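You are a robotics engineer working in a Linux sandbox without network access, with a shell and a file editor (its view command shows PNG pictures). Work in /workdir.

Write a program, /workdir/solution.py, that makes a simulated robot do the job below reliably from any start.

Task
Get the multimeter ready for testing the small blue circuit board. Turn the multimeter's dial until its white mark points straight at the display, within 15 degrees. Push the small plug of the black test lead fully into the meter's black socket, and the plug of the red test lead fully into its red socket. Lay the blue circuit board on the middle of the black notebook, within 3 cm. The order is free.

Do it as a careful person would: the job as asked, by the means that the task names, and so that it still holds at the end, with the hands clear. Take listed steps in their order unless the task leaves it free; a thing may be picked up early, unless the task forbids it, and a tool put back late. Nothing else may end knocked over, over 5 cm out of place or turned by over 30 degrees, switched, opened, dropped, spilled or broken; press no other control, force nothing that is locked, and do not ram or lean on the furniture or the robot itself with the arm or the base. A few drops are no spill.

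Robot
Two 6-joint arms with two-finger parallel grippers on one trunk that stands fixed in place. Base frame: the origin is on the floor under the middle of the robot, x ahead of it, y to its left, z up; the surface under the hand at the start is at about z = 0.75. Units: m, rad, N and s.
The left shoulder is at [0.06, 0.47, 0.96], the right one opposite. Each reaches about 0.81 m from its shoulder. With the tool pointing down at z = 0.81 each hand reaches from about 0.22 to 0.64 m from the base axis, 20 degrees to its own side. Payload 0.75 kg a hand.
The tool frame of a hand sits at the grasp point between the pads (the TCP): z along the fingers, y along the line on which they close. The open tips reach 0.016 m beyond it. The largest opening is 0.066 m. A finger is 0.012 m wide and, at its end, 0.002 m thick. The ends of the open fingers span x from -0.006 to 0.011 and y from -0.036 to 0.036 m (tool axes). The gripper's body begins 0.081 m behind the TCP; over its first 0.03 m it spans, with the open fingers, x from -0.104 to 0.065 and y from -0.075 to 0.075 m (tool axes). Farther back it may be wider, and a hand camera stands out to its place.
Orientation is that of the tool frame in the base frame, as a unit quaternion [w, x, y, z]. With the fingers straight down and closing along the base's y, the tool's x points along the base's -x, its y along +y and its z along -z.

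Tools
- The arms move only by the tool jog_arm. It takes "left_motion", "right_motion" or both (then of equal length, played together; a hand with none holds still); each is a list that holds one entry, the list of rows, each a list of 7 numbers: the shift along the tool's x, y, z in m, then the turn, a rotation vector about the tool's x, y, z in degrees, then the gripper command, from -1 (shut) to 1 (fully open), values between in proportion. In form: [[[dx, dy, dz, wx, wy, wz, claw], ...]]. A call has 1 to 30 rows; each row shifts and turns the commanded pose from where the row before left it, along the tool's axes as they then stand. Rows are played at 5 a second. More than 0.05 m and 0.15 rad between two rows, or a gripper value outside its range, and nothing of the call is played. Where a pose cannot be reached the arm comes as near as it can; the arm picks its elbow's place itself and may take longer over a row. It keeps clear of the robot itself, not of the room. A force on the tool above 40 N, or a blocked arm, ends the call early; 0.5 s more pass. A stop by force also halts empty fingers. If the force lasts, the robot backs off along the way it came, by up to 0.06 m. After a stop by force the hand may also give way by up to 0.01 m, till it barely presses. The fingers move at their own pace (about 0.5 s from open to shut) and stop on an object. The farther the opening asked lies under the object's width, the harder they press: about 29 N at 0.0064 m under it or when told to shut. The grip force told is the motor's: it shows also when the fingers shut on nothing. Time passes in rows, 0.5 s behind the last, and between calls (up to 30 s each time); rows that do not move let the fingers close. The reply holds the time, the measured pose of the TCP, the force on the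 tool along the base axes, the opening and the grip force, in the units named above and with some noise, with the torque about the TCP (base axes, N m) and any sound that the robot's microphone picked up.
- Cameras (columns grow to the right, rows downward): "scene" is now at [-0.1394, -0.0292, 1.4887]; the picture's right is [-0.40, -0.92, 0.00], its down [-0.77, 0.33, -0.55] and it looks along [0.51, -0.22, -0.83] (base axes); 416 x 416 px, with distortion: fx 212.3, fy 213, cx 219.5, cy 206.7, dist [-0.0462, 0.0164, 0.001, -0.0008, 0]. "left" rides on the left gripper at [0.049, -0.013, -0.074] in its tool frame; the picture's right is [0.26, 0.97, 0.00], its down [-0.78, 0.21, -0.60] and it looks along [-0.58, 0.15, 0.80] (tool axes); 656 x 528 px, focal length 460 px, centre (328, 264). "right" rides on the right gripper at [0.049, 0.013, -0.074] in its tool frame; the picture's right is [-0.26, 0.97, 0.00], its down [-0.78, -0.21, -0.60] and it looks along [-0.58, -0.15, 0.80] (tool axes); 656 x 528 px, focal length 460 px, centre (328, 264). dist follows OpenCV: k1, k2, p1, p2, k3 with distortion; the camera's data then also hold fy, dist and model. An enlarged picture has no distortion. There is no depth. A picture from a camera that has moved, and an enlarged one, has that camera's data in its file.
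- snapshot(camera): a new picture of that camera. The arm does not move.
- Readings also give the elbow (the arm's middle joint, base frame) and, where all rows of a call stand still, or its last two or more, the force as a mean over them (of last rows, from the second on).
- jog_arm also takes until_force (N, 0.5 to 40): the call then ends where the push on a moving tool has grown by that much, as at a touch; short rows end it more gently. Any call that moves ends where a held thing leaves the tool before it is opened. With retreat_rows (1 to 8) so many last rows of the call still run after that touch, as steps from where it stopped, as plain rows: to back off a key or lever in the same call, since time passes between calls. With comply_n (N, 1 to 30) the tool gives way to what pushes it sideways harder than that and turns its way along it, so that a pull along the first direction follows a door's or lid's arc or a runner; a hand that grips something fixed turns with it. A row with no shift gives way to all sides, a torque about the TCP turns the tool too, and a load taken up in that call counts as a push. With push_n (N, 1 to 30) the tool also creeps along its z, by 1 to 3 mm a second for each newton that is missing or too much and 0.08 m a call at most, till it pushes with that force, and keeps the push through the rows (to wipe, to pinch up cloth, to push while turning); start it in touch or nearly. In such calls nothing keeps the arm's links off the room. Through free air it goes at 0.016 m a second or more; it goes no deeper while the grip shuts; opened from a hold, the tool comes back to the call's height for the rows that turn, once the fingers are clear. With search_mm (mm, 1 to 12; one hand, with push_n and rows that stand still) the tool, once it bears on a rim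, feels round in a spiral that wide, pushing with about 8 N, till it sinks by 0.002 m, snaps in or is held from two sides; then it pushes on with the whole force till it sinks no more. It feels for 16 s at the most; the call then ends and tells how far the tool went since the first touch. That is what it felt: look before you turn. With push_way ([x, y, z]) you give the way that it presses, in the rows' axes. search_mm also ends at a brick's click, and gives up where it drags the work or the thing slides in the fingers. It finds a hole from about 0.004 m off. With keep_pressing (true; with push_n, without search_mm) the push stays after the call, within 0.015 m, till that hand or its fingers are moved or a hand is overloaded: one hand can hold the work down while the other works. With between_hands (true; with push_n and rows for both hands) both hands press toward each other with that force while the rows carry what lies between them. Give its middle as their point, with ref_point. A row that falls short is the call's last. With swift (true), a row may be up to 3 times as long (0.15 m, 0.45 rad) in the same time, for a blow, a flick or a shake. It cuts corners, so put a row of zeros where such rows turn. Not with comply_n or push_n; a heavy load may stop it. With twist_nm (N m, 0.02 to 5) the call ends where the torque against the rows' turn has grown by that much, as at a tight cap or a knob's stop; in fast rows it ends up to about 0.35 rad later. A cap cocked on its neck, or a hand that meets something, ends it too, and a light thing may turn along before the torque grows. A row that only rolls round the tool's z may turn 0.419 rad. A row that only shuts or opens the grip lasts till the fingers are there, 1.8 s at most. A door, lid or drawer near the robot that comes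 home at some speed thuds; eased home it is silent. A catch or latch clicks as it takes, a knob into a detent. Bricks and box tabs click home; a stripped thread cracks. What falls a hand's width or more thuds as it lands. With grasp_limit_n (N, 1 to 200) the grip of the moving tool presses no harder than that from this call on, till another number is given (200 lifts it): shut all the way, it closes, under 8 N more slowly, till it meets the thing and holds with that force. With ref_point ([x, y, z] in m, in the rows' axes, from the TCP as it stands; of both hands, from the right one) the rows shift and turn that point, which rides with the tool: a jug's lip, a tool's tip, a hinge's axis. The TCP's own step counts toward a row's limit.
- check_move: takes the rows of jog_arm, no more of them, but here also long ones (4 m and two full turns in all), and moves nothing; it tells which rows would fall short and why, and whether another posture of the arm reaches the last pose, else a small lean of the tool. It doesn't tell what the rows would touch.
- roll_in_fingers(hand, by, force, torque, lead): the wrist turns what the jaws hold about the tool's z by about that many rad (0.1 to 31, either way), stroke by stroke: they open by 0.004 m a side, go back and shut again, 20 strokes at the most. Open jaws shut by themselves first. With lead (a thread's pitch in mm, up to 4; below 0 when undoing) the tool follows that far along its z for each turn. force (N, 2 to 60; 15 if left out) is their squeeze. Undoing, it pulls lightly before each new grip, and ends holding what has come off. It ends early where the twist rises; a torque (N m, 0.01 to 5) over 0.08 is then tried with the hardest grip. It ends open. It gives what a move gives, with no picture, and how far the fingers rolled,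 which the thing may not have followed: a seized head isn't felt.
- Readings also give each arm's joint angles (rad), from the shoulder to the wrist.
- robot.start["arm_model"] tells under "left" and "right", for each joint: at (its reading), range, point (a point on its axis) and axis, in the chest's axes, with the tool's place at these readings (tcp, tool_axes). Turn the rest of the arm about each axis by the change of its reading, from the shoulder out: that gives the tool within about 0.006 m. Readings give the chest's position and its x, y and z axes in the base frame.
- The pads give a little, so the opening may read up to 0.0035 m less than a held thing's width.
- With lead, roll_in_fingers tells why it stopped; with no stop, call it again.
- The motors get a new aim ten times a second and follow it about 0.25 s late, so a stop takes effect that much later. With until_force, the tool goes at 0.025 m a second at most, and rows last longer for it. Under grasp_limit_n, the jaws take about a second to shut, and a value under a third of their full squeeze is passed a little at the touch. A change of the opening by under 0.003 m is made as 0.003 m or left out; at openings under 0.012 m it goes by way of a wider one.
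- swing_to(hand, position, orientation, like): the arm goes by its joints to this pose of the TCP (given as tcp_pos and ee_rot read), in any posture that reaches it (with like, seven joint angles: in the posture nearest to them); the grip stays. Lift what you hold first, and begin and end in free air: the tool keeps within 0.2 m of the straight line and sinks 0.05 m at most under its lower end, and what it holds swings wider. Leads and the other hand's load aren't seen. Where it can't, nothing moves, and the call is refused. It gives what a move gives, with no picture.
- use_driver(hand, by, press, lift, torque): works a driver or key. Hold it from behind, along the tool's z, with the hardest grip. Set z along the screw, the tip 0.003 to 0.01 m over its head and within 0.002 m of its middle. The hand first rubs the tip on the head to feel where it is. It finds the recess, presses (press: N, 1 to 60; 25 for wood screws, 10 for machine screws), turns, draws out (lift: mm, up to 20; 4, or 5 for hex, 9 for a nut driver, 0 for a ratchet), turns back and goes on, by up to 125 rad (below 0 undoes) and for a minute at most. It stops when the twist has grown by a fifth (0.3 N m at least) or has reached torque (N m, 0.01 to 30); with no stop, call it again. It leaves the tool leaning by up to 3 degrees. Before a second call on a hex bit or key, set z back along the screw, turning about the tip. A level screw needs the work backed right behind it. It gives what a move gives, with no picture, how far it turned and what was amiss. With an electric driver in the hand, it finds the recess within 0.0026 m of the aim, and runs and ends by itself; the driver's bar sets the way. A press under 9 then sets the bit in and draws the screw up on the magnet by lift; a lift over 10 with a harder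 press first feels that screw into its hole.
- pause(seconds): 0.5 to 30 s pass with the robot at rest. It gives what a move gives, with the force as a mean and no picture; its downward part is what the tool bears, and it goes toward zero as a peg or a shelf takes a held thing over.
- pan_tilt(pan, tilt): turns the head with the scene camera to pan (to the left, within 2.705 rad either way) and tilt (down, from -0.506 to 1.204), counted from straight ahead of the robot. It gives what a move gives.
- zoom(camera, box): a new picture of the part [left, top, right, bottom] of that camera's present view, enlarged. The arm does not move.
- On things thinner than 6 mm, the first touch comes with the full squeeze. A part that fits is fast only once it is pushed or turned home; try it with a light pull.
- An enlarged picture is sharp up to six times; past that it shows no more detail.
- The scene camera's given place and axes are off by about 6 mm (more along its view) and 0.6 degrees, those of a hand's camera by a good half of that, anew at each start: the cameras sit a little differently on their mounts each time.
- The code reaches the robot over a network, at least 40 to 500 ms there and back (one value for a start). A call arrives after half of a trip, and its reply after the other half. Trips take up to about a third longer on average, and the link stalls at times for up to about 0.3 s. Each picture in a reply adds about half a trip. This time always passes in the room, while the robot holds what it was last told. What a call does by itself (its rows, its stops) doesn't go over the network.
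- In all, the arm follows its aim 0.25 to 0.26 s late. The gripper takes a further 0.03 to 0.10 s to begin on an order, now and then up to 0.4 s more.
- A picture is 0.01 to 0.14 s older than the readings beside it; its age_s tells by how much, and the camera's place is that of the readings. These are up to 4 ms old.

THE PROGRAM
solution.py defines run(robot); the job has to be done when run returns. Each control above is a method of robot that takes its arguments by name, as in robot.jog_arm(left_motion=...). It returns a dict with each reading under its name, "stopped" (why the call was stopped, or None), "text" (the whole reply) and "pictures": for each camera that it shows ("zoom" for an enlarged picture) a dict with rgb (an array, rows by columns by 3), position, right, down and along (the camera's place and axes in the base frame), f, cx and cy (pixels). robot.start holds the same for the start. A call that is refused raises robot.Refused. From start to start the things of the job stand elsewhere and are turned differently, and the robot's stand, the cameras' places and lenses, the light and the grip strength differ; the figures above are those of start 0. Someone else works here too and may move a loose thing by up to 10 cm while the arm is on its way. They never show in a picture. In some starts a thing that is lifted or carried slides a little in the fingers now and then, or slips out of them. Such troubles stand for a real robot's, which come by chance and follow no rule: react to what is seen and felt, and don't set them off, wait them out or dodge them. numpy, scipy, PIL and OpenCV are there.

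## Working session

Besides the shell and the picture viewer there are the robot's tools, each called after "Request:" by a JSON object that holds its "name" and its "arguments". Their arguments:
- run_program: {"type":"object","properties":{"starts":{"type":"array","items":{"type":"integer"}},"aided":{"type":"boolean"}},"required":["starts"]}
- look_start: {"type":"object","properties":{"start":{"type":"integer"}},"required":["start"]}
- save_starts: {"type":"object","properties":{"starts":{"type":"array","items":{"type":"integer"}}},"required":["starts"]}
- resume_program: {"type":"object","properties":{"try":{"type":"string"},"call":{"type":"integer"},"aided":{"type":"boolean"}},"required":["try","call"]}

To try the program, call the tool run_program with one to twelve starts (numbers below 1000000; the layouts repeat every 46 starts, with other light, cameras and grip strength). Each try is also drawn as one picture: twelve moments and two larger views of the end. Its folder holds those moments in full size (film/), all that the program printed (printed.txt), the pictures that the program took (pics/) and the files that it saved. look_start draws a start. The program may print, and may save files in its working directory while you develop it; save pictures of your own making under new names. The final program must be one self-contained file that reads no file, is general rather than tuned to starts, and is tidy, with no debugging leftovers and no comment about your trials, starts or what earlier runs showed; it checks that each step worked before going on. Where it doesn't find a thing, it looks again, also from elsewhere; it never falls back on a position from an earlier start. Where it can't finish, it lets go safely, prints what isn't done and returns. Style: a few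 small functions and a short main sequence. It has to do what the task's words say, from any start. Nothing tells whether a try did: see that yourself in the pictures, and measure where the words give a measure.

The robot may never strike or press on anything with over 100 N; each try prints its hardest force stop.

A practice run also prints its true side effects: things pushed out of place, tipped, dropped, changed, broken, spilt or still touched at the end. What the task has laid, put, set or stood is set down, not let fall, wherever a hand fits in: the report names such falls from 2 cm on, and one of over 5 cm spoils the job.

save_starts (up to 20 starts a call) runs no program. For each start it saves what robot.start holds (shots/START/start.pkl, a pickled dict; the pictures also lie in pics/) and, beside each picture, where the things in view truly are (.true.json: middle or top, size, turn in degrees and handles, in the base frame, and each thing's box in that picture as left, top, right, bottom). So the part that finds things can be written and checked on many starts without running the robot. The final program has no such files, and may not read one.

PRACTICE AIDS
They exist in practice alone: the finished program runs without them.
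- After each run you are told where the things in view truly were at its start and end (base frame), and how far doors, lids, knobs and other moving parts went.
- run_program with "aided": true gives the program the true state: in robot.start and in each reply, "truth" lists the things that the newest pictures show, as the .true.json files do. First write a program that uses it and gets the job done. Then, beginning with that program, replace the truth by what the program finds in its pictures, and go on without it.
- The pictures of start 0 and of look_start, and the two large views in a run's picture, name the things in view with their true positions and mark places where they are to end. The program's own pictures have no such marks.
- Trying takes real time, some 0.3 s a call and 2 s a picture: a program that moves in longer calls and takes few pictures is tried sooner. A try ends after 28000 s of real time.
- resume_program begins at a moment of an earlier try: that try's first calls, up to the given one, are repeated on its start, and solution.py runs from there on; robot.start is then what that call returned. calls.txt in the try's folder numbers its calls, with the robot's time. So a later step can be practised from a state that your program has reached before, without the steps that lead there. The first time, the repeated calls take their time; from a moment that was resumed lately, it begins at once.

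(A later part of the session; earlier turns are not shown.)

```bash
cd /workdir; cat dev/geo.py dev/dbg.py dev/meter.py dev/shape.py
```

```text
import re
from contextlib import suppress
from itertools import product

import cv2
import numpy as np
from scipy.ndimage import gaussian_filter1d
from scipy.optimize import least_squares
from scipy.spatial.transform import Rotation

MM = 0.001
DESK = 0.75
UP = np.array([0.0, 0.0, 1.0])
PLATE_EDGE, PLATE_TOP = 0.18, 0.83


class Trouble(Exception):
    """A step went wrong and may be tried again."""


def cheapest(options, lack):
    """Of tuples that begin with a cost, the rest of the cheapest."""
    options = sorted(options, key=lambda option: option[0])
    if not options:
        raise Trouble(lack)
    return options[0][1:]


def frame(origin=(0, 0, 0), axes=np.eye(3)):
    pose = np.eye(4)
    pose[:3, :3], pose[:3, 3] = axes, origin
    return pose


def turn(axis, degrees):
    return frame(axes=Rotation.from_euler(axis, degrees, degrees=True).as_matrix())


def level(origin, yaw=0.0):
    return frame(origin) @ turn("z", yaw)


def heading(pose):
    return np.degrees(np.arctan2(pose[1, 0], pose[0, 0]))


def inverse(pose):
    return np.linalg.inv(pose)


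def apply(pose, points):
    return np.asarray(points, float) @ pose[:3, :3].T + pose[:3, 3]


def nudged(pose, step):
    """The pose shifted by step[:3] and turned by step[3:], in its own axes."""
    return pose @ frame(step[:3], Rotation.from_rotvec(step[3:]).as_matrix())


def step_to(pose, goal):
    change = inverse(pose) @ goal
    return np.r_[change[:3, 3], Rotation.from_matrix(change[:3, :3]).as_rotvec()]


def wrap(degrees):
    return (degrees + 180) % 360 - 180


def norm(vector):
    return np.linalg.norm(vector, axis=-1)


def grid(*spans):
    return np.reshape(np.meshgrid(*[np.linspace(*span) for span in spans]), (len(spans), -1)).T


def raised(pose, height):
    return frame(height * UP) @ pose


def backed(pose, distance):
    return pose @ frame(-distance * UP)


def downward(yaw, tilt=0.0):
    """Tool axes with the fingers down, the camera facing along yaw, the tips tilted forward."""
    return turn("z", yaw) @ turn("y", 180 - tilt)


class View:
    """A picture with its camera."""

    def __init__(self, picture, shift=0.0):
        axes = np.column_stack([picture["right"], picture["down"], picture["along"]])
        self.pose = frame(picture["position"] + shift, Rotation.from_matrix(axes).as_matrix())
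        self.rgb = np.asarray(picture["rgb"], np.float32)
        self.f, self.centre = picture["f"], np.array([picture["cx"], picture["cy"]])
        self.size = np.array(self.rgb.shape[1::-1])

    def project(self, points):
        local = apply(inverse(self.pose), points)
        return self.centre + self.f * local[..., :2] / np.maximum(local[..., 2:], MM)

    def on_plane(self, pixels, plane):
        """Where the rays through these pixels meet a frame's plane z = 0, in that frame."""
        camera = inverse(plane) @ self.pose
        flat = (np.asarray(pixels) - self.centre) / self.f
        rays = np.concatenate([flat, np.ones_like(flat[..., :1])], -1) @ camera[:3, :3].T
        return camera[:3, 3] - rays * camera[2, 3] / rays[..., 2:]

    def plan(self, plane, half, pitch, hiders=()):
        """The plane z = 0 of a frame as seen from straight above, and where it is in view."""
        xs, ys = (np.arange(-round(h / pitch), round(h / pitch) + 1) * pitch for h in half)
        points = apply(plane, np.dstack([*np.meshgrid(xs, -ys), np.zeros((len(ys), len(xs)))]))
        pixels = self.project(points).astype(np.float32)
        blur = 0.4 * self.f * pitch / norm(plane[:3, 3] - self.pose[:3, 3])
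        source = cv2.GaussianBlur(self.rgb, (0, 0), max(blur, 0.3))
        image = cv2.remap(source, pixels, None, cv2.INTER_LINEAR, borderMode=cv2.BORDER_REPLICATE)
        free = np.ones(self.size[::-1], np.uint8)
        for part in hiders:
            cv2.fillConvexPoly(free, cv2.convexHull(np.int32(self.project(part))), 0)
        rays = self.pose[:3, 3] - points
        past_plate = points[..., 0] + rays[..., 0] * (PLATE_TOP - points[..., 2]) / rays[..., 2] > PLATE_EDGE
        return image, (cv2.remap(free, pixels, None, cv2.INTER_NEAREST) > 0) & past_plate


def plan_point(image, pixels, pitch):
    """Plan pixels (column, row) as points of the plan's frame."""
    flat = (np.asarray(pixels, float) - (np.array(image.shape[1::-1]) - 1) / 2) * [pitch, -pitch]
    return np.concatenate([flat, np.zeros_like(flat[..., :1])], -1)


def trace(*words):
    print(*words)


def show(pose):
    return f"{np.round(pose[:3, 3] * 1e3, 1)} yaw {heading(pose):.1f} z {np.round(pose[:3, 2], 3)}"


def draw(view, pose, parts, hiders=(), image=None, colour=(0, 255, 0)):
    image = np.ascontiguousarray(np.clip(view.rgb, 0, 255).astype(np.uint8)) if image is None else image
    points, normals = outline(view, pose, parts, hiders)
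    for p in view.project(apply(pose, points)):
        cv2.circle(image, np.int32(p * 8), 10, colour, -1, cv2.LINE_AA, 3)
    return image

FACE_Z = DESK + 26 * MM
FACE_HALF = (34 * MM, 68 * MM)
FACE_PITCH = 0.25 * MM
BAR_TOP = 11 * MM
SOCKETS = {"red": np.array([14, -34, 0.7]) * MM, "black": np.array([14, -48, 0.7]) * MM}
# What is printed on the meter: word, left, right, foot and top in tenths of a mm from the dial's axis.
WORDS = [("Corvitap", -221, -59, 586, 622), ("MX", 151, 221, 587, 621), ("CONT", -40, 41, 232, 254),
         ("20V", -206, -137, 159, 185), ("200", 132, 185, 162, 183), ("2V", -266, -220, 16, 42),
         ("20k", 203, 254, 19, 40), ("OFF", -208, -132, -185, -158), ("DIODE", 132, 211, -181, -162),
         ("250", -273, -211, -337, -310), ("V", -201, -173, -337, -310), ("MAX", -165, -82, -337, -310),
         ("V", -49, -20, -344, -313), ("DIGITAL", -241, -118, -422, -401), ("COM", -54, 35, -476, -450),
         ("MULTIMETER", -282, -74, -460, -437), ("2000", -275, -207, -496, -474), ("COUNT", -196, -82, -496, -474)]


def arc(x, y, radius, first=0, last=360):
    angles = np.radians(np.linspace(first, last, 40))
    return np.column_stack([x + radius * np.cos(angles), y + radius * np.sin(angles)])


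def meter_sketch(half, pitch):
    """A drawing of the meter's face from straight above, in grey."""
    image = np.full((2001, 2001), 160, np.uint8)

    def line(points, grey=200, width=0.75):
        pixels = [np.int32(np.round(np.multiply(points, [10, -10]) + 1000))]
        cv2.polylines(image, pixels, False, grey, round(width * 10)) if width else cv2.fillPoly(image, pixels, grey)

    def box(left, low, right, high):
        return [(left, low), (right, low), (right, high), (left, high), (left, low)]

    line(box(-33.3, -57.8, 33.3, 65.7), 62, 0)
    line(box(-24.5, 36.4, 24.5, 56.3), 160, 0)
    line(box(-29.4, -25.3, 29.4, 30.2))
    line([(20, -32.8), (25.5, -32.8), (25.5, -46.4), (20, -46.4)])
    for first, last in [(121, 193), (77, 103), (-13, 59), (-58, -32)]:
        line(arc(0, 0, 19.7, first, last), 170, 0.6)
    for angle in range(-45, 226, 45):
        line([arc(0, 0, radius, angle)[0] for radius in (17.2, 19)], 200, 1.0)
    for x, y, radius, grey in [(14, -34, 5.1, 100), (14, -34, 2.2, 10), (14, -48, 2.2, 10)]:
        line(arc(x, y, radius), grey, 0)
    for word, left, right, low, high in WORDS:
        text = cv2.putText(np.zeros((200, 1200), np.uint8), word, (20, 150), cv2.FONT_HERSHEY_SIMPLEX, 4, 150, 19)
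        x, y, width, height = cv2.boundingRect(text)
        place = image[1000 - high:1000 - low, 1000 + left:1000 + right]
        place += cv2.resize(text[y:y + height, x:x + width], place.shape[::-1], interpolation=cv2.INTER_AREA)
    above = View(dict(rgb=np.dstack([image] * 3), position=UP, right=[1, 0, 0], down=[0, -1, 0], along=-UP,
                      f=10000, cx=1000, cy=1000))
    return above.plan(np.eye(4), half, pitch)[0]


def detail(image, pitch, size):
    """Log brightness without what is wider than size."""
    grey = np.log(image.mean(-1) + 25)
    return grey - cv2.GaussianBlur(grey, (0, 0), size / pitch)


def subpixel_peak(scores):
    _, top, _, (x, y) = cv2.minMaxLoc(scores)
    if not (0 < x < scores.shape[1] - 1 and 0 < y < scores.shape[0] - 1):
        return 0.0, np.zeros(2)
    cuts = np.array([scores[y, x - 1:x + 2], scores[y - 1:y + 2, x]])
    bend = np.minimum(cuts[:, 0] - 2 * cuts[:, 1] + cuts[:, 2], -1e-6)
    return top, [x, y] + (cuts[:, 0] - cuts[:, 2]) / (2 * bend) - (len(scores) - 1) / 2


class Face:
    """The meter's face as a pattern of patches by which its pose is found in a picture."""

    PATCH = 16

    def __init__(self):
        self.pattern = detail(meter_sketch(FACE_HALF, FACE_PITCH), FACE_PITCH, 2 * MM)
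        spots = plan_point(self.pattern, np.dstack(np.indices(self.pattern.shape)[::-1]), FACE_PITCH) / MM
        mask = (norm(spots) > 20) & (abs(spots[..., 0]) < 30.5) & (abs(spots[..., 1] - 4) < 58)
        corners = cv2.goodFeaturesToTrack(self.pattern, 120, 0.02, 12, mask=np.uint8(mask), blockSize=13)
        self.corners = np.int32(corners[:, 0])
        self.points = plan_point(self.pattern, self.corners, FACE_PITCH)

    def matches(self, view, pose, reach):
        """Points of the face and the pixels at which the view shows them."""
        pad = round(reach / FACE_PITCH) + self.PATCH
        image, seen = view.plan(pose, np.add(FACE_HALF, pad * FACE_PITCH), FACE_PITCH)
        now = detail(image, FACE_PITCH, 2 * MM)
        pairs = []
        for corner in self.corners:
            x, y = corner
            patch = cv2.getRectSubPix(self.pattern, (2 * self.PATCH + 1,) * 2, (float(x), float(y)))
            window = now[y:y + 2 * pad + 1, x:x + 2 * pad + 1]
            score, shift = subpixel_peak(cv2.matchTemplate(window, patch, cv2.TM_CCOEFF_NORMED))
            if score > 0.62 and seen[int(y + pad + shift[1]), int(x + pad + shift[0])]:
                pairs.append([corner, corner + shift])
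        points = plan_point(self.pattern, np.reshape(pairs, (-1, 2, 2)), FACE_PITCH)
        return points[:, 0], view.project(apply(pose, points[:, 1]))

    def track(self, view, pose, spread=(0.1, 0.1, 0.1, 0.3, 0.3, 0.3)):
        """The face's pose in the view, from a guess, and the number of patches that agree."""
        guess, agree = pose, 0
        for reach in np.array([6, 3, 1.5, 1]) * MM:
            points, pixels = self.matches(view, pose, reach)
            if len(points) < 5:
                return guess, 0
            scale = norm(pose[:3, 3] - view.pose[:3, 3]) / view.f

            def misses(step):
                moved = nudged(pose, step)
                prior = step_to(guess, moved) / spread
                return np.r_[(view.project(apply(moved, points)) - pixels).ravel() * scale / (reach / 6), prior]

            fit = least_squares(misses, np.zeros(6), loss="cauchy", x_scale=[1, 1, 1, 20, 20, 20])
            pose = nudged(pose, fit.x)
            agree = np.sum(norm(view.project(apply(pose, points)) - pixels) * scale < 0.35 * MM)
        return pose, agree


def spot_meter(view, guess, reach, yaws, heights=(0,)):
    """Score and pose of the best likeness of the meter's face within reach of a guess."""
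    def features(image):
        return np.tanh(4 * detail(cv2.GaussianBlur(image, (0, 0), 0.8), MM, 3 * MM))

    template, found = features(meter_sketch((0.05, 0.08), MM))[15:-15, 18:-18], []
    template -= template.mean()
    energy = np.sum(template ** 2)
    for plane in (raised(guess, height) for height in heights):
        image, seen = view.plan(plane, (reach + 0.075,) * 2, MM)
        image = features(image) * seen
        for yaw in yaws:
            matrix = cv2.getRotationMatrix2D((np.array(image.shape) - 1) / 2, -float(yaw), 1)
            turned = cv2.warpAffine(image, matrix, image.shape)
            spread = cv2.boxFilter(turned ** 2, -1, template.shape[::-1], normalize=False)[65:-65, 32:-32]
            scores = cv2.matchTemplate(turned, template, cv2.TM_CCORR) / np.sqrt((spread + 0.1 * energy) * energy)
            _, score, _, pixel = cv2.minMaxLoc(scores)
            found.append((score, plane @ turn("z", yaw) @ frame(plan_point(scores, pixel, MM))))
    return max(found, key=lambda entry: entry[0])


def mark_direction(view, meter):
    """The yaw of the dial's white mark in the meter's frame, or None where it does not show."""
    yaws = np.arange(360)
    spots = grid((9 * MM, 14.5 * MM, 12), (-2 * MM, 2 * MM, 3), (BAR_TOP, BAR_TOP, 1))
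    pixels = np.float32([view.project(apply(meter @ turn("z", yaw), spots)) for yaw in yaws])
    shade = cv2.remap(np.log(view.rgb.min(-1) + 25), pixels, None, cv2.INTER_LINEAR).reshape(-1, 3, 12)
    stripe = np.percentile(shade[:, 1] - np.maximum(shade[:, 0], shade[:, 2]), 25, axis=1)
    stripe = gaussian_filter1d(stripe, 2, mode="wrap")
    trace("mark", np.argmax(stripe), round(stripe.max(), 2))
    return np.argmax(stripe) if stripe.max() > 0.15 else None


def ring(radius, level, axis=2, lift=0.0):
    """A circle round the z axis (or, raised by lift, round the x axis), given in mm."""
    x, y = arc(0, 0, radius, 0, 351).T
    points = [x, y, 0 * x + level] if axis == 2 else [0 * x + level, x, y + lift]
    return np.column_stack(points) * MM


def finger_parts(width):
    """The two fingers as convex point sets in the tool's frame."""
    half = width / MM / 2 + 1
    slices = [(-2.3, 7.9, 2.0, 16), (-11.0, 17.9, 18.0, -29)]
    finger = np.array([[x, half + y, z] for front, back, thick, z in slices
                       for x in (front, back) for y in (0, thick)]) * MM
    return [finger * [1, -1, 1], finger]


def finger_edges(width):
    """Points along the fingers' edges, from their tips to the gripper's body."""
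    shares = np.r_[0:0.3:6j, 0.5:2.1:6j][:, None, None]
    return np.vstack([*np.vstack([part[:4] + shares * (part[4:] - part[:4]) for part in finger_parts(width)])])


def hull_of(view, points):
    pixels = view.project(points)
    order = cv2.convexHull(np.float32(pixels), returnPoints=False).ravel()
    return np.r_[order, order[0]], pixels


def covered(view, parts, pixels, margin=0.0):
    """Which pixels lie within the outline of one of the convex parts."""
    inside = np.zeros(pixels.shape[:-1], bool)
    for part in parts:
        order, corners = hull_of(view, part)
        edges = np.diff(corners[order], axis=0)
        normals = edges[:, ::-1] * [1, -1] / (norm(edges)[:, None] + 1e-9)
        inside |= (pixels @ normals.T - np.sum(corners[order[:-1]] * normals, 1)).max(-1) < margin
    return inside


def outline(view, pose, parts, hiders=(), count=60):
    """Points of a body that form its outline in a view, and the outward normals there."""
    placed = [apply(pose, part) for part in parts]
    points, normals = [], []
    for k, part in enumerate(parts):
        order, corners = hull_of(view, placed[k])
        edges = np.diff(corners[order], axis=0)
        lengths = np.r_[0, np.cumsum(norm(edges))]
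        stations = (np.arange(count) + 0.5) / count * lengths[-1]
        edge = edges[np.searchsorted(lengths, stations) - 1]
        on = np.column_stack([np.interp(stations, lengths, column) for column in part[order].T])
        pixels = view.project(apply(pose, on))
        free = ~covered(view, placed[:k] + placed[k + 1:], pixels, 1) & ~covered(view, hiders, pixels, 3)
        free &= ((pixels > 2) & (pixels < view.size - 3)).all(1)
        points.append(on[free])
        normals.append((edge[:, ::-1] * [1, -1] / norm(edge)[:, None])[free])
    return np.vstack(points), np.vstack(normals)


def edges_near(shade, pixels, normals, reach):
    """How far along each normal the shade falls off most steeply, and by how much."""
    along = np.linspace(-reach, reach, 41)
    spots = np.float32(pixels[:, None] + normals[:, None] * along[:, None])
    profile = cv2.remap(shade, spots, None, cv2.INTER_LINEAR, borderMode=cv2.BORDER_REPLICATE)
    fall = -gaussian_filter1d(profile, 1.5, order=1, mode="nearest") * 3.8
    peak = np.argmax(fall * np.exp(-0.5 * (along / reach) ** 2), 1).clip(1, 39)
    low, top, high = (fall[range(len(peak)), peak + k] for k in (-1, 0, 1))
    fine = np.clip((low - high) / (2 * np.minimum(low - 2 * top + high, -1e-6)), -1, 1)
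    return along[peak] + fine * reach / 20, np.clip(top, 0, None)


def fit_outline(view, shade, guess, parts, spread, reaches, hiders=()):
    """Moves a body from its guessed pose, by about `spread` at most, till its outline lies on the
    edges of `shade` (1 on the body, 0 off it). Gives the pose and the share of outline that fits."""
    pose = guess
    scale = view.f / norm(apply(guess, parts[0][0]) - view.pose[:3, 3])
    for reach in np.multiply(reaches, scale):
        points, normals = outline(view, pose, parts, hiders)
        if len(points) < 10:
            return guess, 0.0
        pixels = view.project(apply(pose, points))
        smooth = cv2.GaussianBlur(shade, (0, 0), max(0.6, reach / 20))
        shifts, strength = edges_near(smooth, pixels, normals, max(reach, 5))
        weight = np.clip(strength / 0.25 - 0.3, 0, 1)

        def off(step):
            return np.sum((view.project(apply(nudged(pose, step), points)) - pixels) * normals, 1) - shifts

        def misses(step):
            soft = np.arcsinh(off(step) / (reach / 8)) * weight
            return np.r_[soft, step_to(guess, nudged(pose, step)) / spread]

        step = least_squares(misses, np.zeros(6), x_scale=np.array(spread), max_nfev=15).x
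        fits = np.mean((abs(off(step)) < max(0.25 * MM * scale, 1.2)) * weight)
        pose = nudged(pose, step)
    return pose, fits
```

```bash
cd /workdir; cat dev/plug.py dev/held.py
```

```text
def block(length, width, height):
    return grid((-length / 2, length / 2, 2), (-width / 2, width / 2, 2), (0, height, 2)) * MM


CAP = [ring(4.04, 14.95), ring(4.5, 14.38)]
PLUG = [np.vstack([ring(4.04, 0), ring(4.5, 0.57), *CAP]),
        np.vstack([ring(3.89, 2, 0, 10.5), ring(3.53, 11.95, 0, 10.5), ring(2.36, 17.8, 0, 10.5)])]
BOARD = [block(42, 32, 2)]
NOTEBOOK = [block(155, 210, 13)]
COVER = DESK + 13 * MM


def shade_of(rgb, colour):
    """1 where a picture has the colour, 0 where it has not."""
    red, green, blue = np.moveaxis(cv2.GaussianBlur(rgb, (0, 0), 0.6) + 12, -1, 0)
    redness = np.clip(((red - green) / (red + green) - 0.13) / 0.2, 0, 1)
    blueness = np.clip(((blue - red) / (blue + red) - 0.05) / 0.15, 0, 1) * np.clip((blue - green) / 15, 0, 1)
    greenness = np.clip(((green - red) / (green + red) - 0.17) / 0.15, 0, 1)
    brightness = red / np.percentile(red, 85)
    return {"red": redness, "blue": blueness,
            "black": np.clip((0.62 - brightness) / 0.3, 0, 1) * (1 - redness) * (1 - greenness),
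            "dark": np.clip((0.85 - brightness) / 0.3, 0, 1) * (1 - redness) * (1 - blueness)}[colour]


def spot_body(view, colour, guess, parts, turns, reach, pitch, hiders=()):
    """Score and pose of the best likeness of a body's silhouette within reach of a guess."""
    plane = frame(guess[:3, 3])
    shadows = [[view.on_plane(view.project(apply(guess @ turned, part)), plane)[:, :2] for part in parts]
               for turned in turns]
    side = int(max(abs(shadow).max() for shadow in sum(shadows, [])) / pitch) + 6
    image, seen = view.plan(plane, (reach + side * pitch,) * 2, pitch, hiders)
    shade = np.where(seen, shade_of(image, colour), 0.4).astype(np.float32)
    found = []
    for turned, shadow in zip(turns, shadows):
        mask = np.zeros((2 * side + 1,) * 2, np.uint8)
        for points in shadow:
            cv2.fillConvexPoly(mask, cv2.convexHull(np.int32((points * [1, -1] / pitch + side) * 16)), 1, shift=4)
        rim = cv2.dilate(mask, cv2.getStructuringElement(cv2.MORPH_ELLIPSE, (11, 11))) - mask
        scores = cv2.matchTemplate(shade, np.float32(mask / mask.sum() - rim / rim.sum()), cv2.TM_CCORR)
        _, score, _, pixel = cv2.minMaxLoc(scores)
        found.append((score, frame(plan_point(scores, pixel, pitch)) @ guess @ turned))
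    return max(found, key=lambda entry: entry[0])


def yawed(step, last=360):
    return [turn("z", yaw) for yaw in range(0, last, step)]


def plug_likenesses(view, colour, hiders=()):
    """What looks like a plug in a wide view of the desk, as scores and poses."""
    plane = frame([0.34, 0, DESK + 8 * MM])
    image, seen = view.plan(plane, (0.2, 0.4), MM, hiders)
    shade = shade_of(image, colour) * seen
    blobs = cv2.GaussianBlur(shade, (0, 0), 3.5) - cv2.GaussianBlur(shade, (0, 0), 14)
    rows, columns = np.nonzero((blobs == cv2.dilate(blobs, np.ones((15, 15)))) & (blobs > 0.25))
    places = apply(plane, plan_point(image, np.column_stack([columns, rows]), MM)) - 8 * MM * UP
    return [spot_body(view, colour, frame(place), PLUG, yawed(20), 12 * MM, 0.7 * MM, hiders) for place in places]


def edge_field(view, point):
    """Strength and doubled direction of a picture's edges, faint ones too, and the pixels a mm at a point."""
    scale = MM * view.f / norm(point - view.pose[:3, 3])
    smooth = cv2.GaussianBlur(np.sqrt(view.rgb + 4), (0, 0), max(0.1 * scale, 0.8))
    down, right = np.gradient(smooth * scale, axis=(0, 1))
    field = np.sum((right + 1j * down) ** 2, -1)
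    field /= cv2.GaussianBlur(abs(field), (0, 0), 0.3 * scale) + 1.0
    return np.float32(np.dstack([field.real, field.imag])), scale


PIN = np.vstack([ring(1.87, 0), ring(1.87, -10.3)])
NECK = np.array([0, 0, 11 * MM])
CORE = np.vstack([grid((-2, 2, 3), (0, 0, 1), (2, 11, 4)), grid((6, 15, 4), (-1.5, 1.5, 2), (10.5, 10.5, 1))]) * MM


def plug_edges(view, plug, parts, hiders=()):
    """Points and doubled normals of the plug's outline, and of its cap's rims as far as they face the camera."""
    camera = apply(inverse(plug), view.pose[:3, 3])
    count = int(np.clip(90 * camera[2] / norm(camera), 4, 40))
    layers = [outline(view, plug, *layer) for layer in [(parts, hiders), (CAP[:1], (), count), (CAP, (), count)]]
    points, normals = (np.vstack(each) for each in zip(*layers))
    return points, np.column_stack([normals[:, 0] ** 2 - normals[:, 1] ** 2, 2 * normals[:, 0] * normals[:, 1]])


def fit_plug(view, guess, parts, hiders, spread):
    """The mean edge strength and the pose, within about `spread` of a guess, at which the plug's
    outlines lie best along edges, whatever is behind it."""
    neck, random = guess @ frame(NECK), np.random.default_rng(0)
    field, scale = edge_field(view, neck[:3, 3])
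    mean, cover, plug = np.zeros(6), np.diag(np.square(spread)), guess
    for blur in np.geomspace(0.18, 0.05, 13):
        points, doubled = plug_edges(view, plug, parts, hiders)
        if len(points) < 30:
            return 0.0, guess
        steps = random.multivariate_normal(mean, cover, 2500)
        moved = (points - NECK) @ Rotation.from_rotvec(-steps[:, 3:]).as_matrix() + steps[:, None, :3]
        pixels = np.float32(view.project(apply(neck, moved)))
        found = cv2.remap(cv2.GaussianBlur(field, (0, 0), blur * scale), pixels, None, cv2.INTER_LINEAR)
        scores = np.mean(np.sum(found * doubled, -1), 1)
        best = steps[np.argsort(0.004 * norm(steps / spread) ** 2 - scores)[:30]]
        mean, cover = best.mean(0), 2.8 * np.cov(best.T)
        plug = nudged(neck, mean) @ frame(-NECK)
    return scores.max(), plug


def stances(place):
    """The poses in which a plug may rest on a level place, in three groups: upright, leaning and lying."""
    def resting(yaw, pitch, roll):
        pose = turn("z", yaw) @ turn("y", pitch) @ turn("x", roll)
        return frame(place - apply(pose, NECK) * [1, 1, 0] - apply(pose, PLUG[0])[:, 2].min() * UP) @ pose

    return [[resting(yaw, *lean) for yaw, lean in product(range(0, 360, 10), leans)]
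            for leans in ([(0, 0)], [(26, 0), (0, -35), (0, 35)], [(0, -70), (0, 70), (0, 180)])]


def search_plug(view, colour, guesses, reach, hiders):
    """The best score and pose of a plug that differs from one of the guesses by a shift within reach."""
    field, scale = edge_field(view, guesses[0][:3, 3])
    shade = np.float32(shade_of(view.rgb, colour))
    near = cv2.dilate(shade, np.ones((int(2 * scale) | 1,) * 2))
    hidden = covered(view, hiders, np.dstack(np.indices(near.shape)[::-1]), scale / 2)
    field = cv2.GaussianBlur(field * (near * ~hidden)[..., None], (0, 0), 0.4 * scale)
    shade[hidden] = 0.9

    def sample(image, pose, points, shifts=np.zeros((1, 2))):
        pixels = np.float32(view.project(apply(pose, points)) + shifts[:, None])
        return cv2.remap(image, pixels, None, cv2.INTER_LINEAR)

    shifts, found = grid(*[(-reach, reach, int(reach / (0.3 * MM)))] * 2) * scale / MM, []
    for guess in guesses:
        points, doubled = plug_edges(view, guess, PLUG)
        scores = np.mean(np.sum(sample(field, guess, points[::2], shifts) * doubled[::2], -1), 1)
        scores *= 1 + sample(shade, guess, CORE, shifts).mean(1)
        neck = apply(guess, NECK)
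        way = view.on_plane(view.project(neck) + shifts[np.argmax(scores)], frame(neck))
        found.append((scores.max(), frame(way) @ guess))
    found = sorted(found, key=lambda entry: -entry[0])[:4]
    fits = [fit_plug(view, pose, PLUG + [PIN] * int(lies(pose)), hiders, [MM, MM, MM, 0.12, 0.12, 0.08]) for _, pose in found]
    fits = [(score * (1 + 3 * sample(shade, pose, CORE).mean()) / 4, pose) for score, pose in fits]
    return max(fits, key=lambda fit: fit[0])
```

```bash
cd /workdir; cat dev/held.py | head -0; cat dev/arm.py dev/bench.py
```

```text
JOINTS = [0, 1, 3, 4, 5, 6]
OPENING = 66 * MM
REACH = 0.59
TIP = np.array([2.8, 0.0, 16.0]) * MM
WRIST = np.array([0.0, 0.0, -0.2])
WIGGLE = np.array([0, 0, 0, 0, 0, 0.025])
FRICTION = np.array([2, 19.5, 4.5, 0, 0, 0]) * 0.001
STIFFNESS = np.array([43, 265, 227, 10, 37, 10.4])
HAND = np.vstack([grid((-0.104, 0.065, 9), (-0.075, 0.075, 8), (-0.081, -0.16, 3)),
                  grid((0.03, 0.07, 3), (-0.03, 0.03, 3), (-0.058, 0, 1))])


def gap(points, blocks):
    """How near points come to any of the blocks (pose, half sizes); below zero inside one."""
    beyond = np.array([abs(apply(inverse(block), points)) - half for block, half in blocks])
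    return np.min(norm(np.maximum(beyond, 0)) + np.minimum(beyond.max(-1), 0))


class Arm:
    """One arm. `aim` holds its commanded joint angles, `q` the measured ones; with `offsets`
    added these give `pose`, where the tool truly is."""

    def __init__(self, robot, name):
        self.robot, self.name = robot, name
        model = robot.start["arm_model"][name]
        chest = frame(robot.start["chest position"], np.transpose(robot.start["chest axes"]))
        self.zero = np.array(model["at"])[JOINTS]
        self.limits = np.array(model["range"])[JOINTS]
        self.points = apply(chest, np.array(model["point"])[JOINTS])
        axes = np.array(model["axis"])[JOINTS] @ chest[:3, :3].T
        self.axes = axes / norm(axes)[:, None]
        self.tool = chest @ frame(model["tcp"], Rotation.from_matrix(np.transpose(model["tool_axes"])).as_matrix())
        self.shoulder, self.sense = self.points[1], np.sign(self.axes[0, 2])
        self.offsets, self.mount, self.calibrated = np.zeros(6), np.zeros(3), False
        self.sag = np.array([0, -11, 2, 0, -4, -5]) * 0.001
        self.claw, self.gripped_at, self.snapped = 1.0, None, False
        self.read(robot.start)
        self.aim = self.q
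        self.lens = View(robot.start["pictures"][name])
        self.lens.pose = inverse(self.forward(self.q)[0]) @ self.lens.pose

    def read(self, reply):
        w, x, y, z = reply[self.name + "_ee_rot"]
        self.q = np.array(reply[self.name + "_joint angles"])[JOINTS]
        self.refine(frame(reply[self.name + "_tcp_pos"], Rotation.from_quat([x, y, z, w]).as_matrix()))
        self.width = reply[self.name + "_width"]
        for sound in re.findall(r"\b(snap|pop)\b", reply.get("text", "")):
            self.snapped = sound == "snap"
        self.reply = reply
        trace("HEARD", [l for l in reply.get("text", "").split("\n") if "heard" in l]) if "heard" in reply.get("text", "") else 0
        self.force = np.array(reply[self.name + "_ft_force"])  # dbg

    def refine(self, told):
        """Brings the measured joint angles into line with a reading of the tool's pose."""
        pose, jacobian = self.forward(self.q)
        weights = np.array([4, 4, 4, 0.7, 0.7, 0.7]) * 3
        system = np.vstack([jacobian * weights[:, None], np.eye(6)])
        self.q = self.q + np.linalg.lstsq(system, np.r_[step_to(pose, told) * weights, np.zeros(6)], rcond=None)[0]

    def forward(self, q):
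        """The tool's pose at these joint angles, and the Jacobian in the tool's axes."""
        pose, axes, points = np.eye(4), [], []
        for axis, point, angle in zip(self.axes, self.points, q - self.zero):
            axes.append(pose[:3, :3] @ axis)
            points.append(apply(pose, point))
            rotation = cv2.Rodrigues(axis * angle)[0]
            pose = pose @ frame(point - rotation @ point, rotation)
        pose = pose @ self.tool
        shifts = np.cross(axes, pose[:3, 3] - points)
        return pose, np.hstack([shifts @ pose[:3, :3], np.array(axes) @ pose[:3, :3]]).T

    def pose_at(self, q):
        return self.forward(q + self.offsets)[0]

    @property
    def pose(self):
        return self.pose_at(self.q)

    @property
    def fingers(self):
        return [apply(self.pose, part) for part in finger_parts(self.width)]

    def bearing(self, point):
        out = point - self.shoulder
        return np.degrees(np.arctan2(out[1], out[0]))

    def slack(self, pose):
        """How much farther out the wrist could be."""
        return REACH - norm(apply(pose, WRIST) - self.shoulder)

    def strain(self, pose):
        """A cost for working with a stretched arm."""
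        return max(1 - self.slack(pose) / 0.08, 0) ** 2

    def joints_for(self, goal, near=None):
        """Elbow-up joint readings for a pose, or None where it is out of reach."""
        if self.slack(goal) < -6 * MM:
            return None
        bearing = self.bearing(apply(goal, WRIST))
        q = np.radians([bearing * self.sense, 30, 70, 0, 75, wrap(bearing + 180 - heading(goal)) * self.sense])
        q = q if near is None else near + self.offsets
        for _ in range(30):
            pose, jacobian = self.forward(q)
            miss = step_to(pose, goal)
            if norm(miss) < 1e-5:
                q = q - self.offsets
                inside = (q > self.limits[:, 0] + 0.03) & (q < self.limits[:, 1] - 0.03)
                return q if inside.all() and q[4] > 0.25 else None
            q = q + np.clip(np.linalg.solve(jacobian, miss), -0.3, 0.3)
        return None

    def reaches(self, pose, blocks, room=0.012):
        return self.slack(pose) > 0 and self.clearance(pose, blocks) > room and self.joints_for(pose) is not None

    def clearance(self, pose, blocks):
        """How near the hand's body and the forearm come to a block."""
        spread = grid((-0.04, 0.04, 2), (-0.04, 0.04, 2), (-0.04, 0, 1))
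        forearm = np.linspace(apply(pose, WRIST), self.shoulder + 0.15 * UP, 12)[:, None] + spread
        return gap(np.vstack([apply(pose, HAND), *forearm]), blocks)

    def play(self, aims):
        """Sends joint angles as rows of steps, and tells whether all were played."""
        rows = []
        for aim in aims:
            step = step_to(self.forward(self.aim)[0], self.forward(aim)[0])
            for part in np.linspace(self.aim, aim, int(max(norm(step[:3]) / 0.04, norm(step[3:]) / 0.135)) + 2)[1:]:
                step = step_to(self.forward(self.aim)[0], self.forward(part)[0])
                rows.append([*step[:3].tolist(), *np.degrees(step[3:]).tolist(), float(self.claw)])
                self.aim = part
        for first in range(0, len(rows), 30):
            self.read(self.robot.jog_arm(**{self.name + "_motion": [rows[first:first + 30]]}))
            note("jog", arm=self.name, aim=self.aim, q=self.q, force=self.force, torque=self.reply[self.name + "_ft_torque"], sag=self.sag.copy(), J=self.forward(self.q), line=len(LOG))
            if self.reply["stopped"]:
                trace("STOP", self.name, self.force, round(self.slack(self.pose), 3), self.reply["stopped"])
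                self.aim = self.q
                return False
        return True

    def move(self, aims):
        """A stop is trouble, except near the end with a stretched arm, whose friction reads as a force."""
        if not self.play(aims):
            short = norm(self.pose[:3, 3] - self.pose_at(aims[-1])[:3, 3])
            if "force" not in self.reply["stopped"] or self.slack(self.pose) > 0.07 or short > 0.03:
                raise Trouble(f"the {self.name} arm was stopped: {self.reply['stopped']}")

    def solve(self, goal, near=None):
        q = self.joints_for(goal, near)
        if q is None:
            raise Trouble(f"a place is out of the {self.name} arm's reach")
        return q

    def between(self, start, end):
        """Joint angles from one set to another, with the tool on a straight line where it can be."""
        places = np.linspace(self.pose_at(start)[:3, 3], self.pose_at(end)[:3, 3], 11)
        path = np.linspace(start, end, 11)
        straight = [self.joints_for(frame(place, self.pose_at(q)[:3, :3]), q) for q, place in zip(path, places)]
        return list(path if any(q is None for q in straight) else straight)[1:]

    def lifted(self, q, height):
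        """Joint angles with the tool raised to a height: straight up, or else by the shoulder alone."""
        pose = self.pose_at(q)
        rise = max(height - pose[2, 3], 0)
        straight = self.joints_for(raised(pose, rise), q)
        return q - np.eye(6)[1] * rise / norm((pose[:3, 3] - self.shoulder)[:2]) if straight is None else straight

    def follow(self, path, pace=1.0):
        """Runs along a path through free air and comes to rest."""
        path = np.vstack([self.aim, path + self.sag])
        poses = [self.forward(q)[0] for q in path]
        steps = np.array([step_to(a, b) for a, b in zip(poses, poses[1:])])
        lengths = np.max([norm(steps[:, :3]) / 0.035, norm(steps[:, 3:]) / 0.13,
                          abs(np.diff(path, axis=0)[:, :3]).max(1) / 0.07], 0)
        stations = np.r_[0, np.cumsum(lengths)] / pace
        rows = np.linspace(0, stations[-1], int(stations[-1]) + 2)[1:]
        self.move([*np.column_stack([np.interp(rows, stations, angles) for angles in path.T]), *[path[-1]] * 3])
        self.aim = self.q + self.sag + np.clip(self.aim - self.q - self.sag, -FRICTION - 0.008, FRICTION + 0.008)
        self.sag[3:] = (self.aim - self.q)[3:]

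    def travel(self, goal, blocks, pace=1.0):
        """Goes to a pose by the lowest way that keeps the hand and what it holds off the blocks."""
        end, below = self.solve(goal), np.vstack([finger_edges(self.width), TIP + [0, 0, 0.01]])
        for height in DESK + np.array([0.06, 0.09, 0.13, 0.2]):
            up, over = self.lifted(self.q, height), self.lifted(end, height)
            across = self.between(up, over)
            poses = [self.pose_at(q) for q in across[:-1]]
            if min(min(self.clearance(pose, blocks), gap(apply(pose, below), blocks)) for pose in poses) > 12 * MM:
                break
        trace("  travel", self.name, round(height, 2), show(goal))
        self.follow(self.between(self.q, up) + across + self.between(over, end), pace)

    def rise(self, height):
        self.follow(self.between(self.q, self.lifted(self.q, self.pose[2, 3] + height + 8 * MM)), 0.4)

    def turn_joints(self, change):
        """A short exact move, in which each sticky joint's command leads it by its friction. The last
        rows roll the tool to and fro, as the motors take no notice of a very small step."""
        before, jacobian = self.q, self.forward(self.q)[1]
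        lead = self.aim - self.q
        edge = self.sag + FRICTION * np.sign(change)
        start = self.q + np.where((abs(lead - edge) > FRICTION / 3) & (change != 0), edge, lead)
        aims = np.linspace(start, start + change, int(norm(jacobian[:3] @ change) / 0.008) + 2)
        self.move([*aims, aims[-1] + WIGGLE, aims[-1]])
        moved = (self.q - before) * np.sign(change) > 0.002
        self.sag += 0.5 * moved * np.clip(self.aim - self.q - edge, -0.005, 0.005)
        self.sag[3:] = (self.aim - self.q)[3:]

    def glide(self, goal):
        self.turn_joints(self.solve(goal, self.q) - self.q)
        trace("   glide", np.round((apply(self.pose, TIP) - apply(goal, TIP)) * 1e3, 1), np.round((self.aim - self.q) * 1e3, 1))

    def nudge(self, point, target):
        """Brings a point of the tool to a target near by, with the shoulder and the smooth wrist joints."""
        miss = target - apply(self.pose, point)
        joints = [1, 3, 4] if abs(miss[2]) > 0.7 * MM else [3, 4]
        rates = np.array([apply(self.pose_at(self.q + 0.001 * np.eye(6)[k]), point) - apply(self.pose, point) for k in joints])
        self.turn_joints(np.linalg.lstsq(rates.T / 0.001, miss, rcond=None)[0] @ np.eye(6)[joints])
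        trace("   nudge", np.round(miss * 1e3, 1), np.round((apply(self.pose, point) - target) * 1e3, 1), np.round((self.aim - self.q) * 1e3, 1))

    def settle(self, goal, tolerance=MM, point=TIP):
        if norm(step_to(self.pose, goal) / [0.008, 0.008, 0.008, 0.04, 0.04, 0.04]) > 1:
            self.glide(goal)
        for _ in range(4):
            if norm((apply(self.pose, point) - apply(goal, point)) * [1, 1, 0.5]) < tolerance:
                break
            self.nudge(point, apply(goal, point))

    def press(self, point, force, aims):
        """Plays joint angles with so much added that a point of the tool pushes with a force."""
        pose, jacobian = self.forward(self.q)
        force = force @ pose[:3, :3]
        return self.play(aims + np.r_[force, np.cross(point, force)] @ jacobian / STIFFNESS)

    def grip(self, width):
        self.claw = np.clip(2 * width / OPENING - 1, -1, 1)
        self.gripped_at, self.snapped = self.pose, False
        self.play([self.aim] * 3)

    def expect(self, least, most, thing):
        """Makes sure that the shut fingers hold something of a thing's width."""
        if not least < self.width < most:
            self.play([self.aim] * 5)
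        if not least < self.width < most:
            raise Trouble(f"{thing} is not in the fingers")

    def release(self, width):
        """Opens to a width, draws the fingers up and clear, and opens them fully."""
        self.grip(width)
        with suppress(Trouble):
            self.glide(backed(self.pose, 0.014))
        self.rise(0.016)
        self.grip(OPENING)

    def look(self, point=None, zoom=1.0):
        """A picture from the hand's camera, whole or enlarged round a point."""
        if point is None:
            picture = spy(self.robot.snapshot(camera=self.name))["pictures"][self.name]
        else:
            half = self.lens.size / zoom / 2
            middle = self.lens.project(apply(inverse(self.pose), point) - self.mount)
            middle = np.clip(middle, half, self.lens.size - half)
            corners = np.int32([*(middle - half), *(middle + half)]).tolist()
            picture = spy(self.robot.zoom(camera=self.name, box=corners))["pictures"]["zoom"]
        view = View(picture)
        self.refine(view.pose @ inverse(self.lens.pose))
        view.pose = self.pose @ frame(self.mount) @ self.lens.pose
        return view

    def viewpoints(self, target, blocks, distance, slant=28):
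        """Reachable poses that show a target between the open fingertips, the steepest first."""
        ray = turn("y", -slant)[:3, 2] - [0, 9 * self.lens.pose[1, 3], 0]
        found = []
        for lean, spin in product((-20, -5, 10, 25), (0, 55, -55, 110, -110)):
            axes = frame(target) @ downward(self.bearing(target), lean) @ turn("z", spin)
            for stretch in (1, 1.3, 1.6):
                pose = axes @ frame(-self.lens.pose[:3, 3] - ray * distance * stretch)
                if gap(apply(pose, np.vstack(finger_parts(OPENING))), blocks) > 0.03 and self.reaches(pose, blocks, 0.03):
                    found.append((axes[2, :3] @ ray + 0.001 * abs(spin) + self.strain(pose) / 5 + (stretch - 1) / 5, pose))
                    break
        return [pose for flatness, pose in sorted(found, key=lambda entry: entry[0]) if flatness < -0.4]

    def fit_mount(self, views):
        """Finds the camera's shift on its mount from the open fingertips in several pictures."""
        bright = np.log(np.max([view.rgb.mean(-1) for view in views], 0) + 25)
        tips = [np.vstack([part[:4], (part[:4] + part[4:]) / 2]) for part in finger_parts(OPENING)]
        roots = [np.vstack([0.55 * part[:4] + 0.45 * part[4:], part[4:]]) for part in finger_parts(OPENING)]
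        fits = [fit_outline(self.lens, -bright, frame(start), tips, [0.01] * 3 + [0.001] * 3,
                            np.array([6, 4, 2, 1, 1]) * MM, roots)
                for start in np.array([[0, 0, 0], [0, -4, 0], [0, 4, 0], [-4, 0, 0], [4, 0, 0]]) * MM]
        self.mount = -max(fits, key=lambda fit: fit[1])[0][:3, 3]
        trace("mount", self.name, np.round(self.mount * 1e3, 1), np.round([f[1] for f in fits], 2))

    def fit_offsets(self, sights, meter):
        """Fits the joints' offsets so that all sights (q, meter from the camera's mount) show one
        level meter near the given one. Gives that meter."""
        def misses(x):
            pose = meter @ level([*x[6:8], 0], np.degrees(x[8]))
            steps = [step_to(pose, self.forward(q + x[:6])[0] @ frame(self.mount) @ seen) for q, seen in sights]
            prior = x / [0.03, 0.01, 0.015, 0.05, 0.05, 0.05, 0.008, 0.008, 1]
            return np.r_[np.ravel(np.divide(steps, [0.7 * MM] * 3 + [0.006] * 3)), prior]

        fit = least_squares(misses, np.r_[self.offsets, np.zeros(3)], loss="soft_l1", f_scale=2, x_scale=0.01)
        trace("offsets", np.round(fit.x * 1e3, 1), np.round(abs(fit.fun[:-9]).reshape(-1, 6).max(1), 1))
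        self.offsets = fit.x[:6]
        return meter @ level([*fit.x[6:8], 0], np.degrees(fit.x[8])), abs(fit.fun).max()


def overhead(robot):
    """The desk from the head's camera, stitched into one view from straight above."""
    robot.pan_tilt(pan=0.0, tilt=0.98)
    whole = View(robot.snapshot(camera="scene")["pictures"]["scene"])
    plane, half = frame([0.5, 0, DESK]), (0.4, 0.6)
    mosaic = whole.plan(plane, half, MM)[0]
    for x, y, angle in [(0.58, -0.05, 0.27), (0.33, 0.14, 0.21), (0.33, -0.14, 0.21)]:
        middle = whole.project([x, y, DESK])
        corners = np.int32([*(middle - angle * whole.f), *(middle + angle * whole.f)]).tolist()
        image, seen = View(robot.zoom(camera="scene", box=corners)["pictures"]["zoom"]).plan(plane, half, MM)
        mosaic[seen] = image[seen]
    x, y, z = apply(inverse(plane), whole.pose[:3, 3]) / MM
    return View(dict(rgb=mosaic, position=whole.pose[:3, 3], right=[1, 0, 0], down=[0, -1, 0], along=[0, 0, -1],
                     f=z, cx=half[0] / MM + x, cy=half[1] / MM - y))


def tall_things(view):
    """Blocks round the dark things on the desk that are too wide to be the notebook."""
    plane, pitch = frame([0.57, 0, DESK]), 5 * MM
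    image, _ = view.plan(plane, (0.32, 0.58), pitch)
    disc = cv2.getStructuringElement(cv2.MORPH_ELLIPSE, (37, 37))
    dark = cv2.morphologyEx(np.uint8(shade_of(image, "black") > 0.5), cv2.MORPH_OPEN, disc)
    blocks = []
    for left, top, width, height, _ in cv2.connectedComponentsWithStats(dark)[2][1:]:
        middle = apply(plane, plan_point(image, (left + width / 2, top + height / 2), pitch))
        blocks.append((frame(middle), np.array([width * pitch / 2, height * pitch / 2, 0.4])))
    return blocks


class Bench:
    """The two arms and what is known of the desk."""

    def __init__(self, robot):
        self.robot = robot
        self.arms = [Arm(robot, "left"), Arm(robot, "right")]
        self.pattern = Face()
        self.desk, self.meter, self.tall, self.seated, self.tries = None, None, [], {}, 0
        self.in_doubt, self.dial_set, self.haunts = True, False, {colour: [] for colour in SOCKETS}

    @property
    def blocks(self):
        blocks = [(frame([0, 0, DESK - 1]), np.array([2, 2, 1.01])),
                  (frame([PLATE_EDGE - 0.5, 0, DESK]), np.array([0.5, 0.7, PLATE_TOP - DESK]))]
        if self.meter is not None:
            blocks += [(self.meter @ frame([0, 4 * MM, -0.05]), np.array([0.034, 0.063, 0.05])),
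                       (self.meter, np.array([0.004, 0.016, 0.012]))]
            blocks += [(self.meter @ place @ frame([7 * MM, 0, 0]), np.array([12, 5, 15]) * MM)
                       for place in self.seated.values()]
        return blocks + self.tall

    def park(self, arm):
        side = np.sign(arm.shoulder[1])
        home = frame([0.25, 0.32 * side, 1.0]) @ downward(-45 * side)
        if norm(arm.pose[:3, 3] - home[:3, 3]) > 0.03:
            arm.travel(home, self.blocks)

    def let_go(self):
        """Sets down what a hand holds where it was taken, and lifts the hands clear."""
        for arm in self.arms:
            with suppress(Trouble):
                holds = arm.claw == -1 and arm.width > 3 * MM and not arm.snapped
                if holds and norm(arm.pose[:3, 3] - arm.gripped_at[:3, 3]) > 8 * MM:
                    arm.travel(raised(arm.gripped_at, 0.015), self.blocks, 0.7)
                    arm.glide(arm.gripped_at)
            with suppress(Trouble):
                if arm.claw < 1:
                    arm.release(arm.width + 0.01)
            for _ in range(8 * (arm.slack(arm.pose) < 0.03)):
                with suppress(Trouble):
                    self.park(arm)
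        self.in_doubt = True

    def survey(self):
        """Takes both arms out of the way and looks at the desk from above."""
        for arm in self.arms:
            self.park(arm)
        self.desk = overhead(self.robot)
        self.tall = tall_things(self.desk)
        keep("survey", self.desk)
        return self.desk

    def views(self):
        """Pictures of the desk with what hides it: from the head, then from the hands along the near edge."""
        yield self.survey(), ()
        for y in (0.04, 0.13, 0.22, 0.31, -0.04, -0.13, -0.22, -0.31):
            with suppress(Trouble):
                arm = self.face(np.array([0.23, y, DESK]), 0.24, 18)
                yield arm.look(), arm.fingers

    def find_meter(self):
        for view, _ in self.views():
            score, meter = spot_meter(view, frame([0.4, 0, FACE_Z]), 0.22, range(0, 360, 5))
            trace("meter", round(score, 2), show(meter), [(np.round(b[:2, 3] - h[:2], 2), np.round(b[:2, 3] + h[:2], 2)) for b, h in self.tall])
            if score > 0.32:
                self.meter, self.in_doubt = meter, False
                return
        raise Trouble("the multimeter was not found")

    def sight(self, view):
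        """The meter's pose in a hand's view, or None."""
        pose, agree = self.pattern.track(view, self.meter)
        if agree < 15:
            likeness = spot_meter(view, self.meter, 0.04, range(-12, 13, 4), (-0.014, 0, 0.014))[1]
            pose, agree = max((pose, agree), self.pattern.track(view, likeness), key=lambda found: found[1])
        trace("sight", agree, show(pose))
        keep("sight", view, T=pose, n=agree)
        return pose if agree >= 11 else None

    def take(self, arm):
        """Clears the desk for one arm; at its first use, measures its errors on the multimeter."""
        self.park(self.arms[arm is self.arms[0]])
        if arm.calibrated or self.in_doubt:
            return
        arm.grip(OPENING)
        arm.offsets, arm.mount = np.zeros(6), np.zeros(3)
        poses = arm.viewpoints(self.meter[:3, 3], self.blocks, 0.18)
        joints, unlike = np.array([arm.joints_for(pose) for pose in poses]), np.full(len(poses), np.inf)
        anchor, sights, views = level([*self.meter[:2, 3], FACE_Z], heading(self.meter)), [], []
        while len(sights) < 4:
            if len(views) >= min(len(poses), len(sights) + 3):
                raise Trouble("the multimeter is not where it was seen")
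            arm.travel(poses[np.argmax(unlike)], self.blocks)
            unlike = np.minimum(unlike, norm((joints - joints[np.argmax(unlike)]) * [1, 1, 1, 1, 1, 0.5]))
            views.append(arm.look())
            seen = self.sight(views[-1])
            if seen is not None:
                sights.append((arm.q, inverse(arm.pose) @ seen))
                self.meter = arm.fit_offsets(sights, anchor)[0]
        arm.fit_mount(views)
        self.meter, worst = arm.fit_offsets(sights, anchor)
        if worst > 10:
            raise Trouble("the sights of the multimeter do not agree")
        arm.calibrated = True

    def face(self, point, distance, slant=28, arms=None, choice=0):
        """Brings the nearer hand's camera over a point, on each try from elsewhere, and gives that arm."""
        for arm in arms or sorted(self.arms, key=lambda arm: norm(arm.shoulder - point)):
            if arm.viewpoints(point, self.blocks, distance, slant):
                self.take(arm)
                for pose in (arm.viewpoints(point, self.blocks, distance, slant)[:5] * 9)[self.tries + choice:]:
                    arm.travel(pose, self.blocks)
                    return arm
        raise Trouble("a place is out of both cameras' reach")

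    def see_meter(self, arm, point=None, zoom=1.0):
        """Measures the multimeter anew from where the hand is, and gives the picture."""
        view = arm.look(point, zoom)
        seen = self.sight(view)
        if seen is None:
            raise Trouble("the multimeter is not where it was seen")
        self.meter = seen
        return view

    def glimpse_meter(self, arm):
        """Corrects the multimeter's pose by what shows of it past the fingers; tells whether enough did."""
        view = arm.look()
        pose, agree = self.pattern.track(view, self.meter, (0.003, 0.003, 0.001, 0.007, 0.007, 0.02))
        trace("glimpse", agree, self.in_sight(arm, arm.pose), np.round(step_to(self.meter, pose) * [1e3, 1e3, 1e3, 57, 57, 57], 1))
        keep("sight", view, T=pose, n=agree, guess=self.meter)
        if agree >= 5:
            self.meter = pose
        return agree >= 5

    def in_sight(self, arm, pose):
        """How many patches of the multimeter the hand's camera would see past shut fingers."""
        pixels = arm.lens.project(apply(inverse(pose) @ self.meter, self.pattern.points))
        aside, down = (pixels - arm.lens.project(TIP)).T
        return np.sum((down < 0.35 * abs(aside) - 25) & (pixels > 12).all(1) & (pixels[:, 0] < arm.lens.size[0] - 12))

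    def free_places(self, room):
        """Points of the desk before the robot with so much bare desk round them."""
        plane = frame([0.35, 0, DESK])
        image, seen = self.desk.plan(plane, (0.15, 0.3), 2 * MM)
        colour = np.log(image + 20) - np.median(np.log(image + 20), (0, 1))
        bare = seen & (colour.mean(-1) > -0.5) & (np.ptp(colour, axis=-1) < 0.25)
        rooms = cv2.distanceTransform(np.uint8(bare), cv2.DIST_L2, 3) * 2 * MM
        places = [apply(plane, plan_point(image, (column, row), 2 * MM))
                  for column, row in product(range(35, 126, 10), range(20, 281, 10)) if rooms[row, column] > room]
        return [place for place in places if gap(place, self.blocks[1:]) > 0.04]
```

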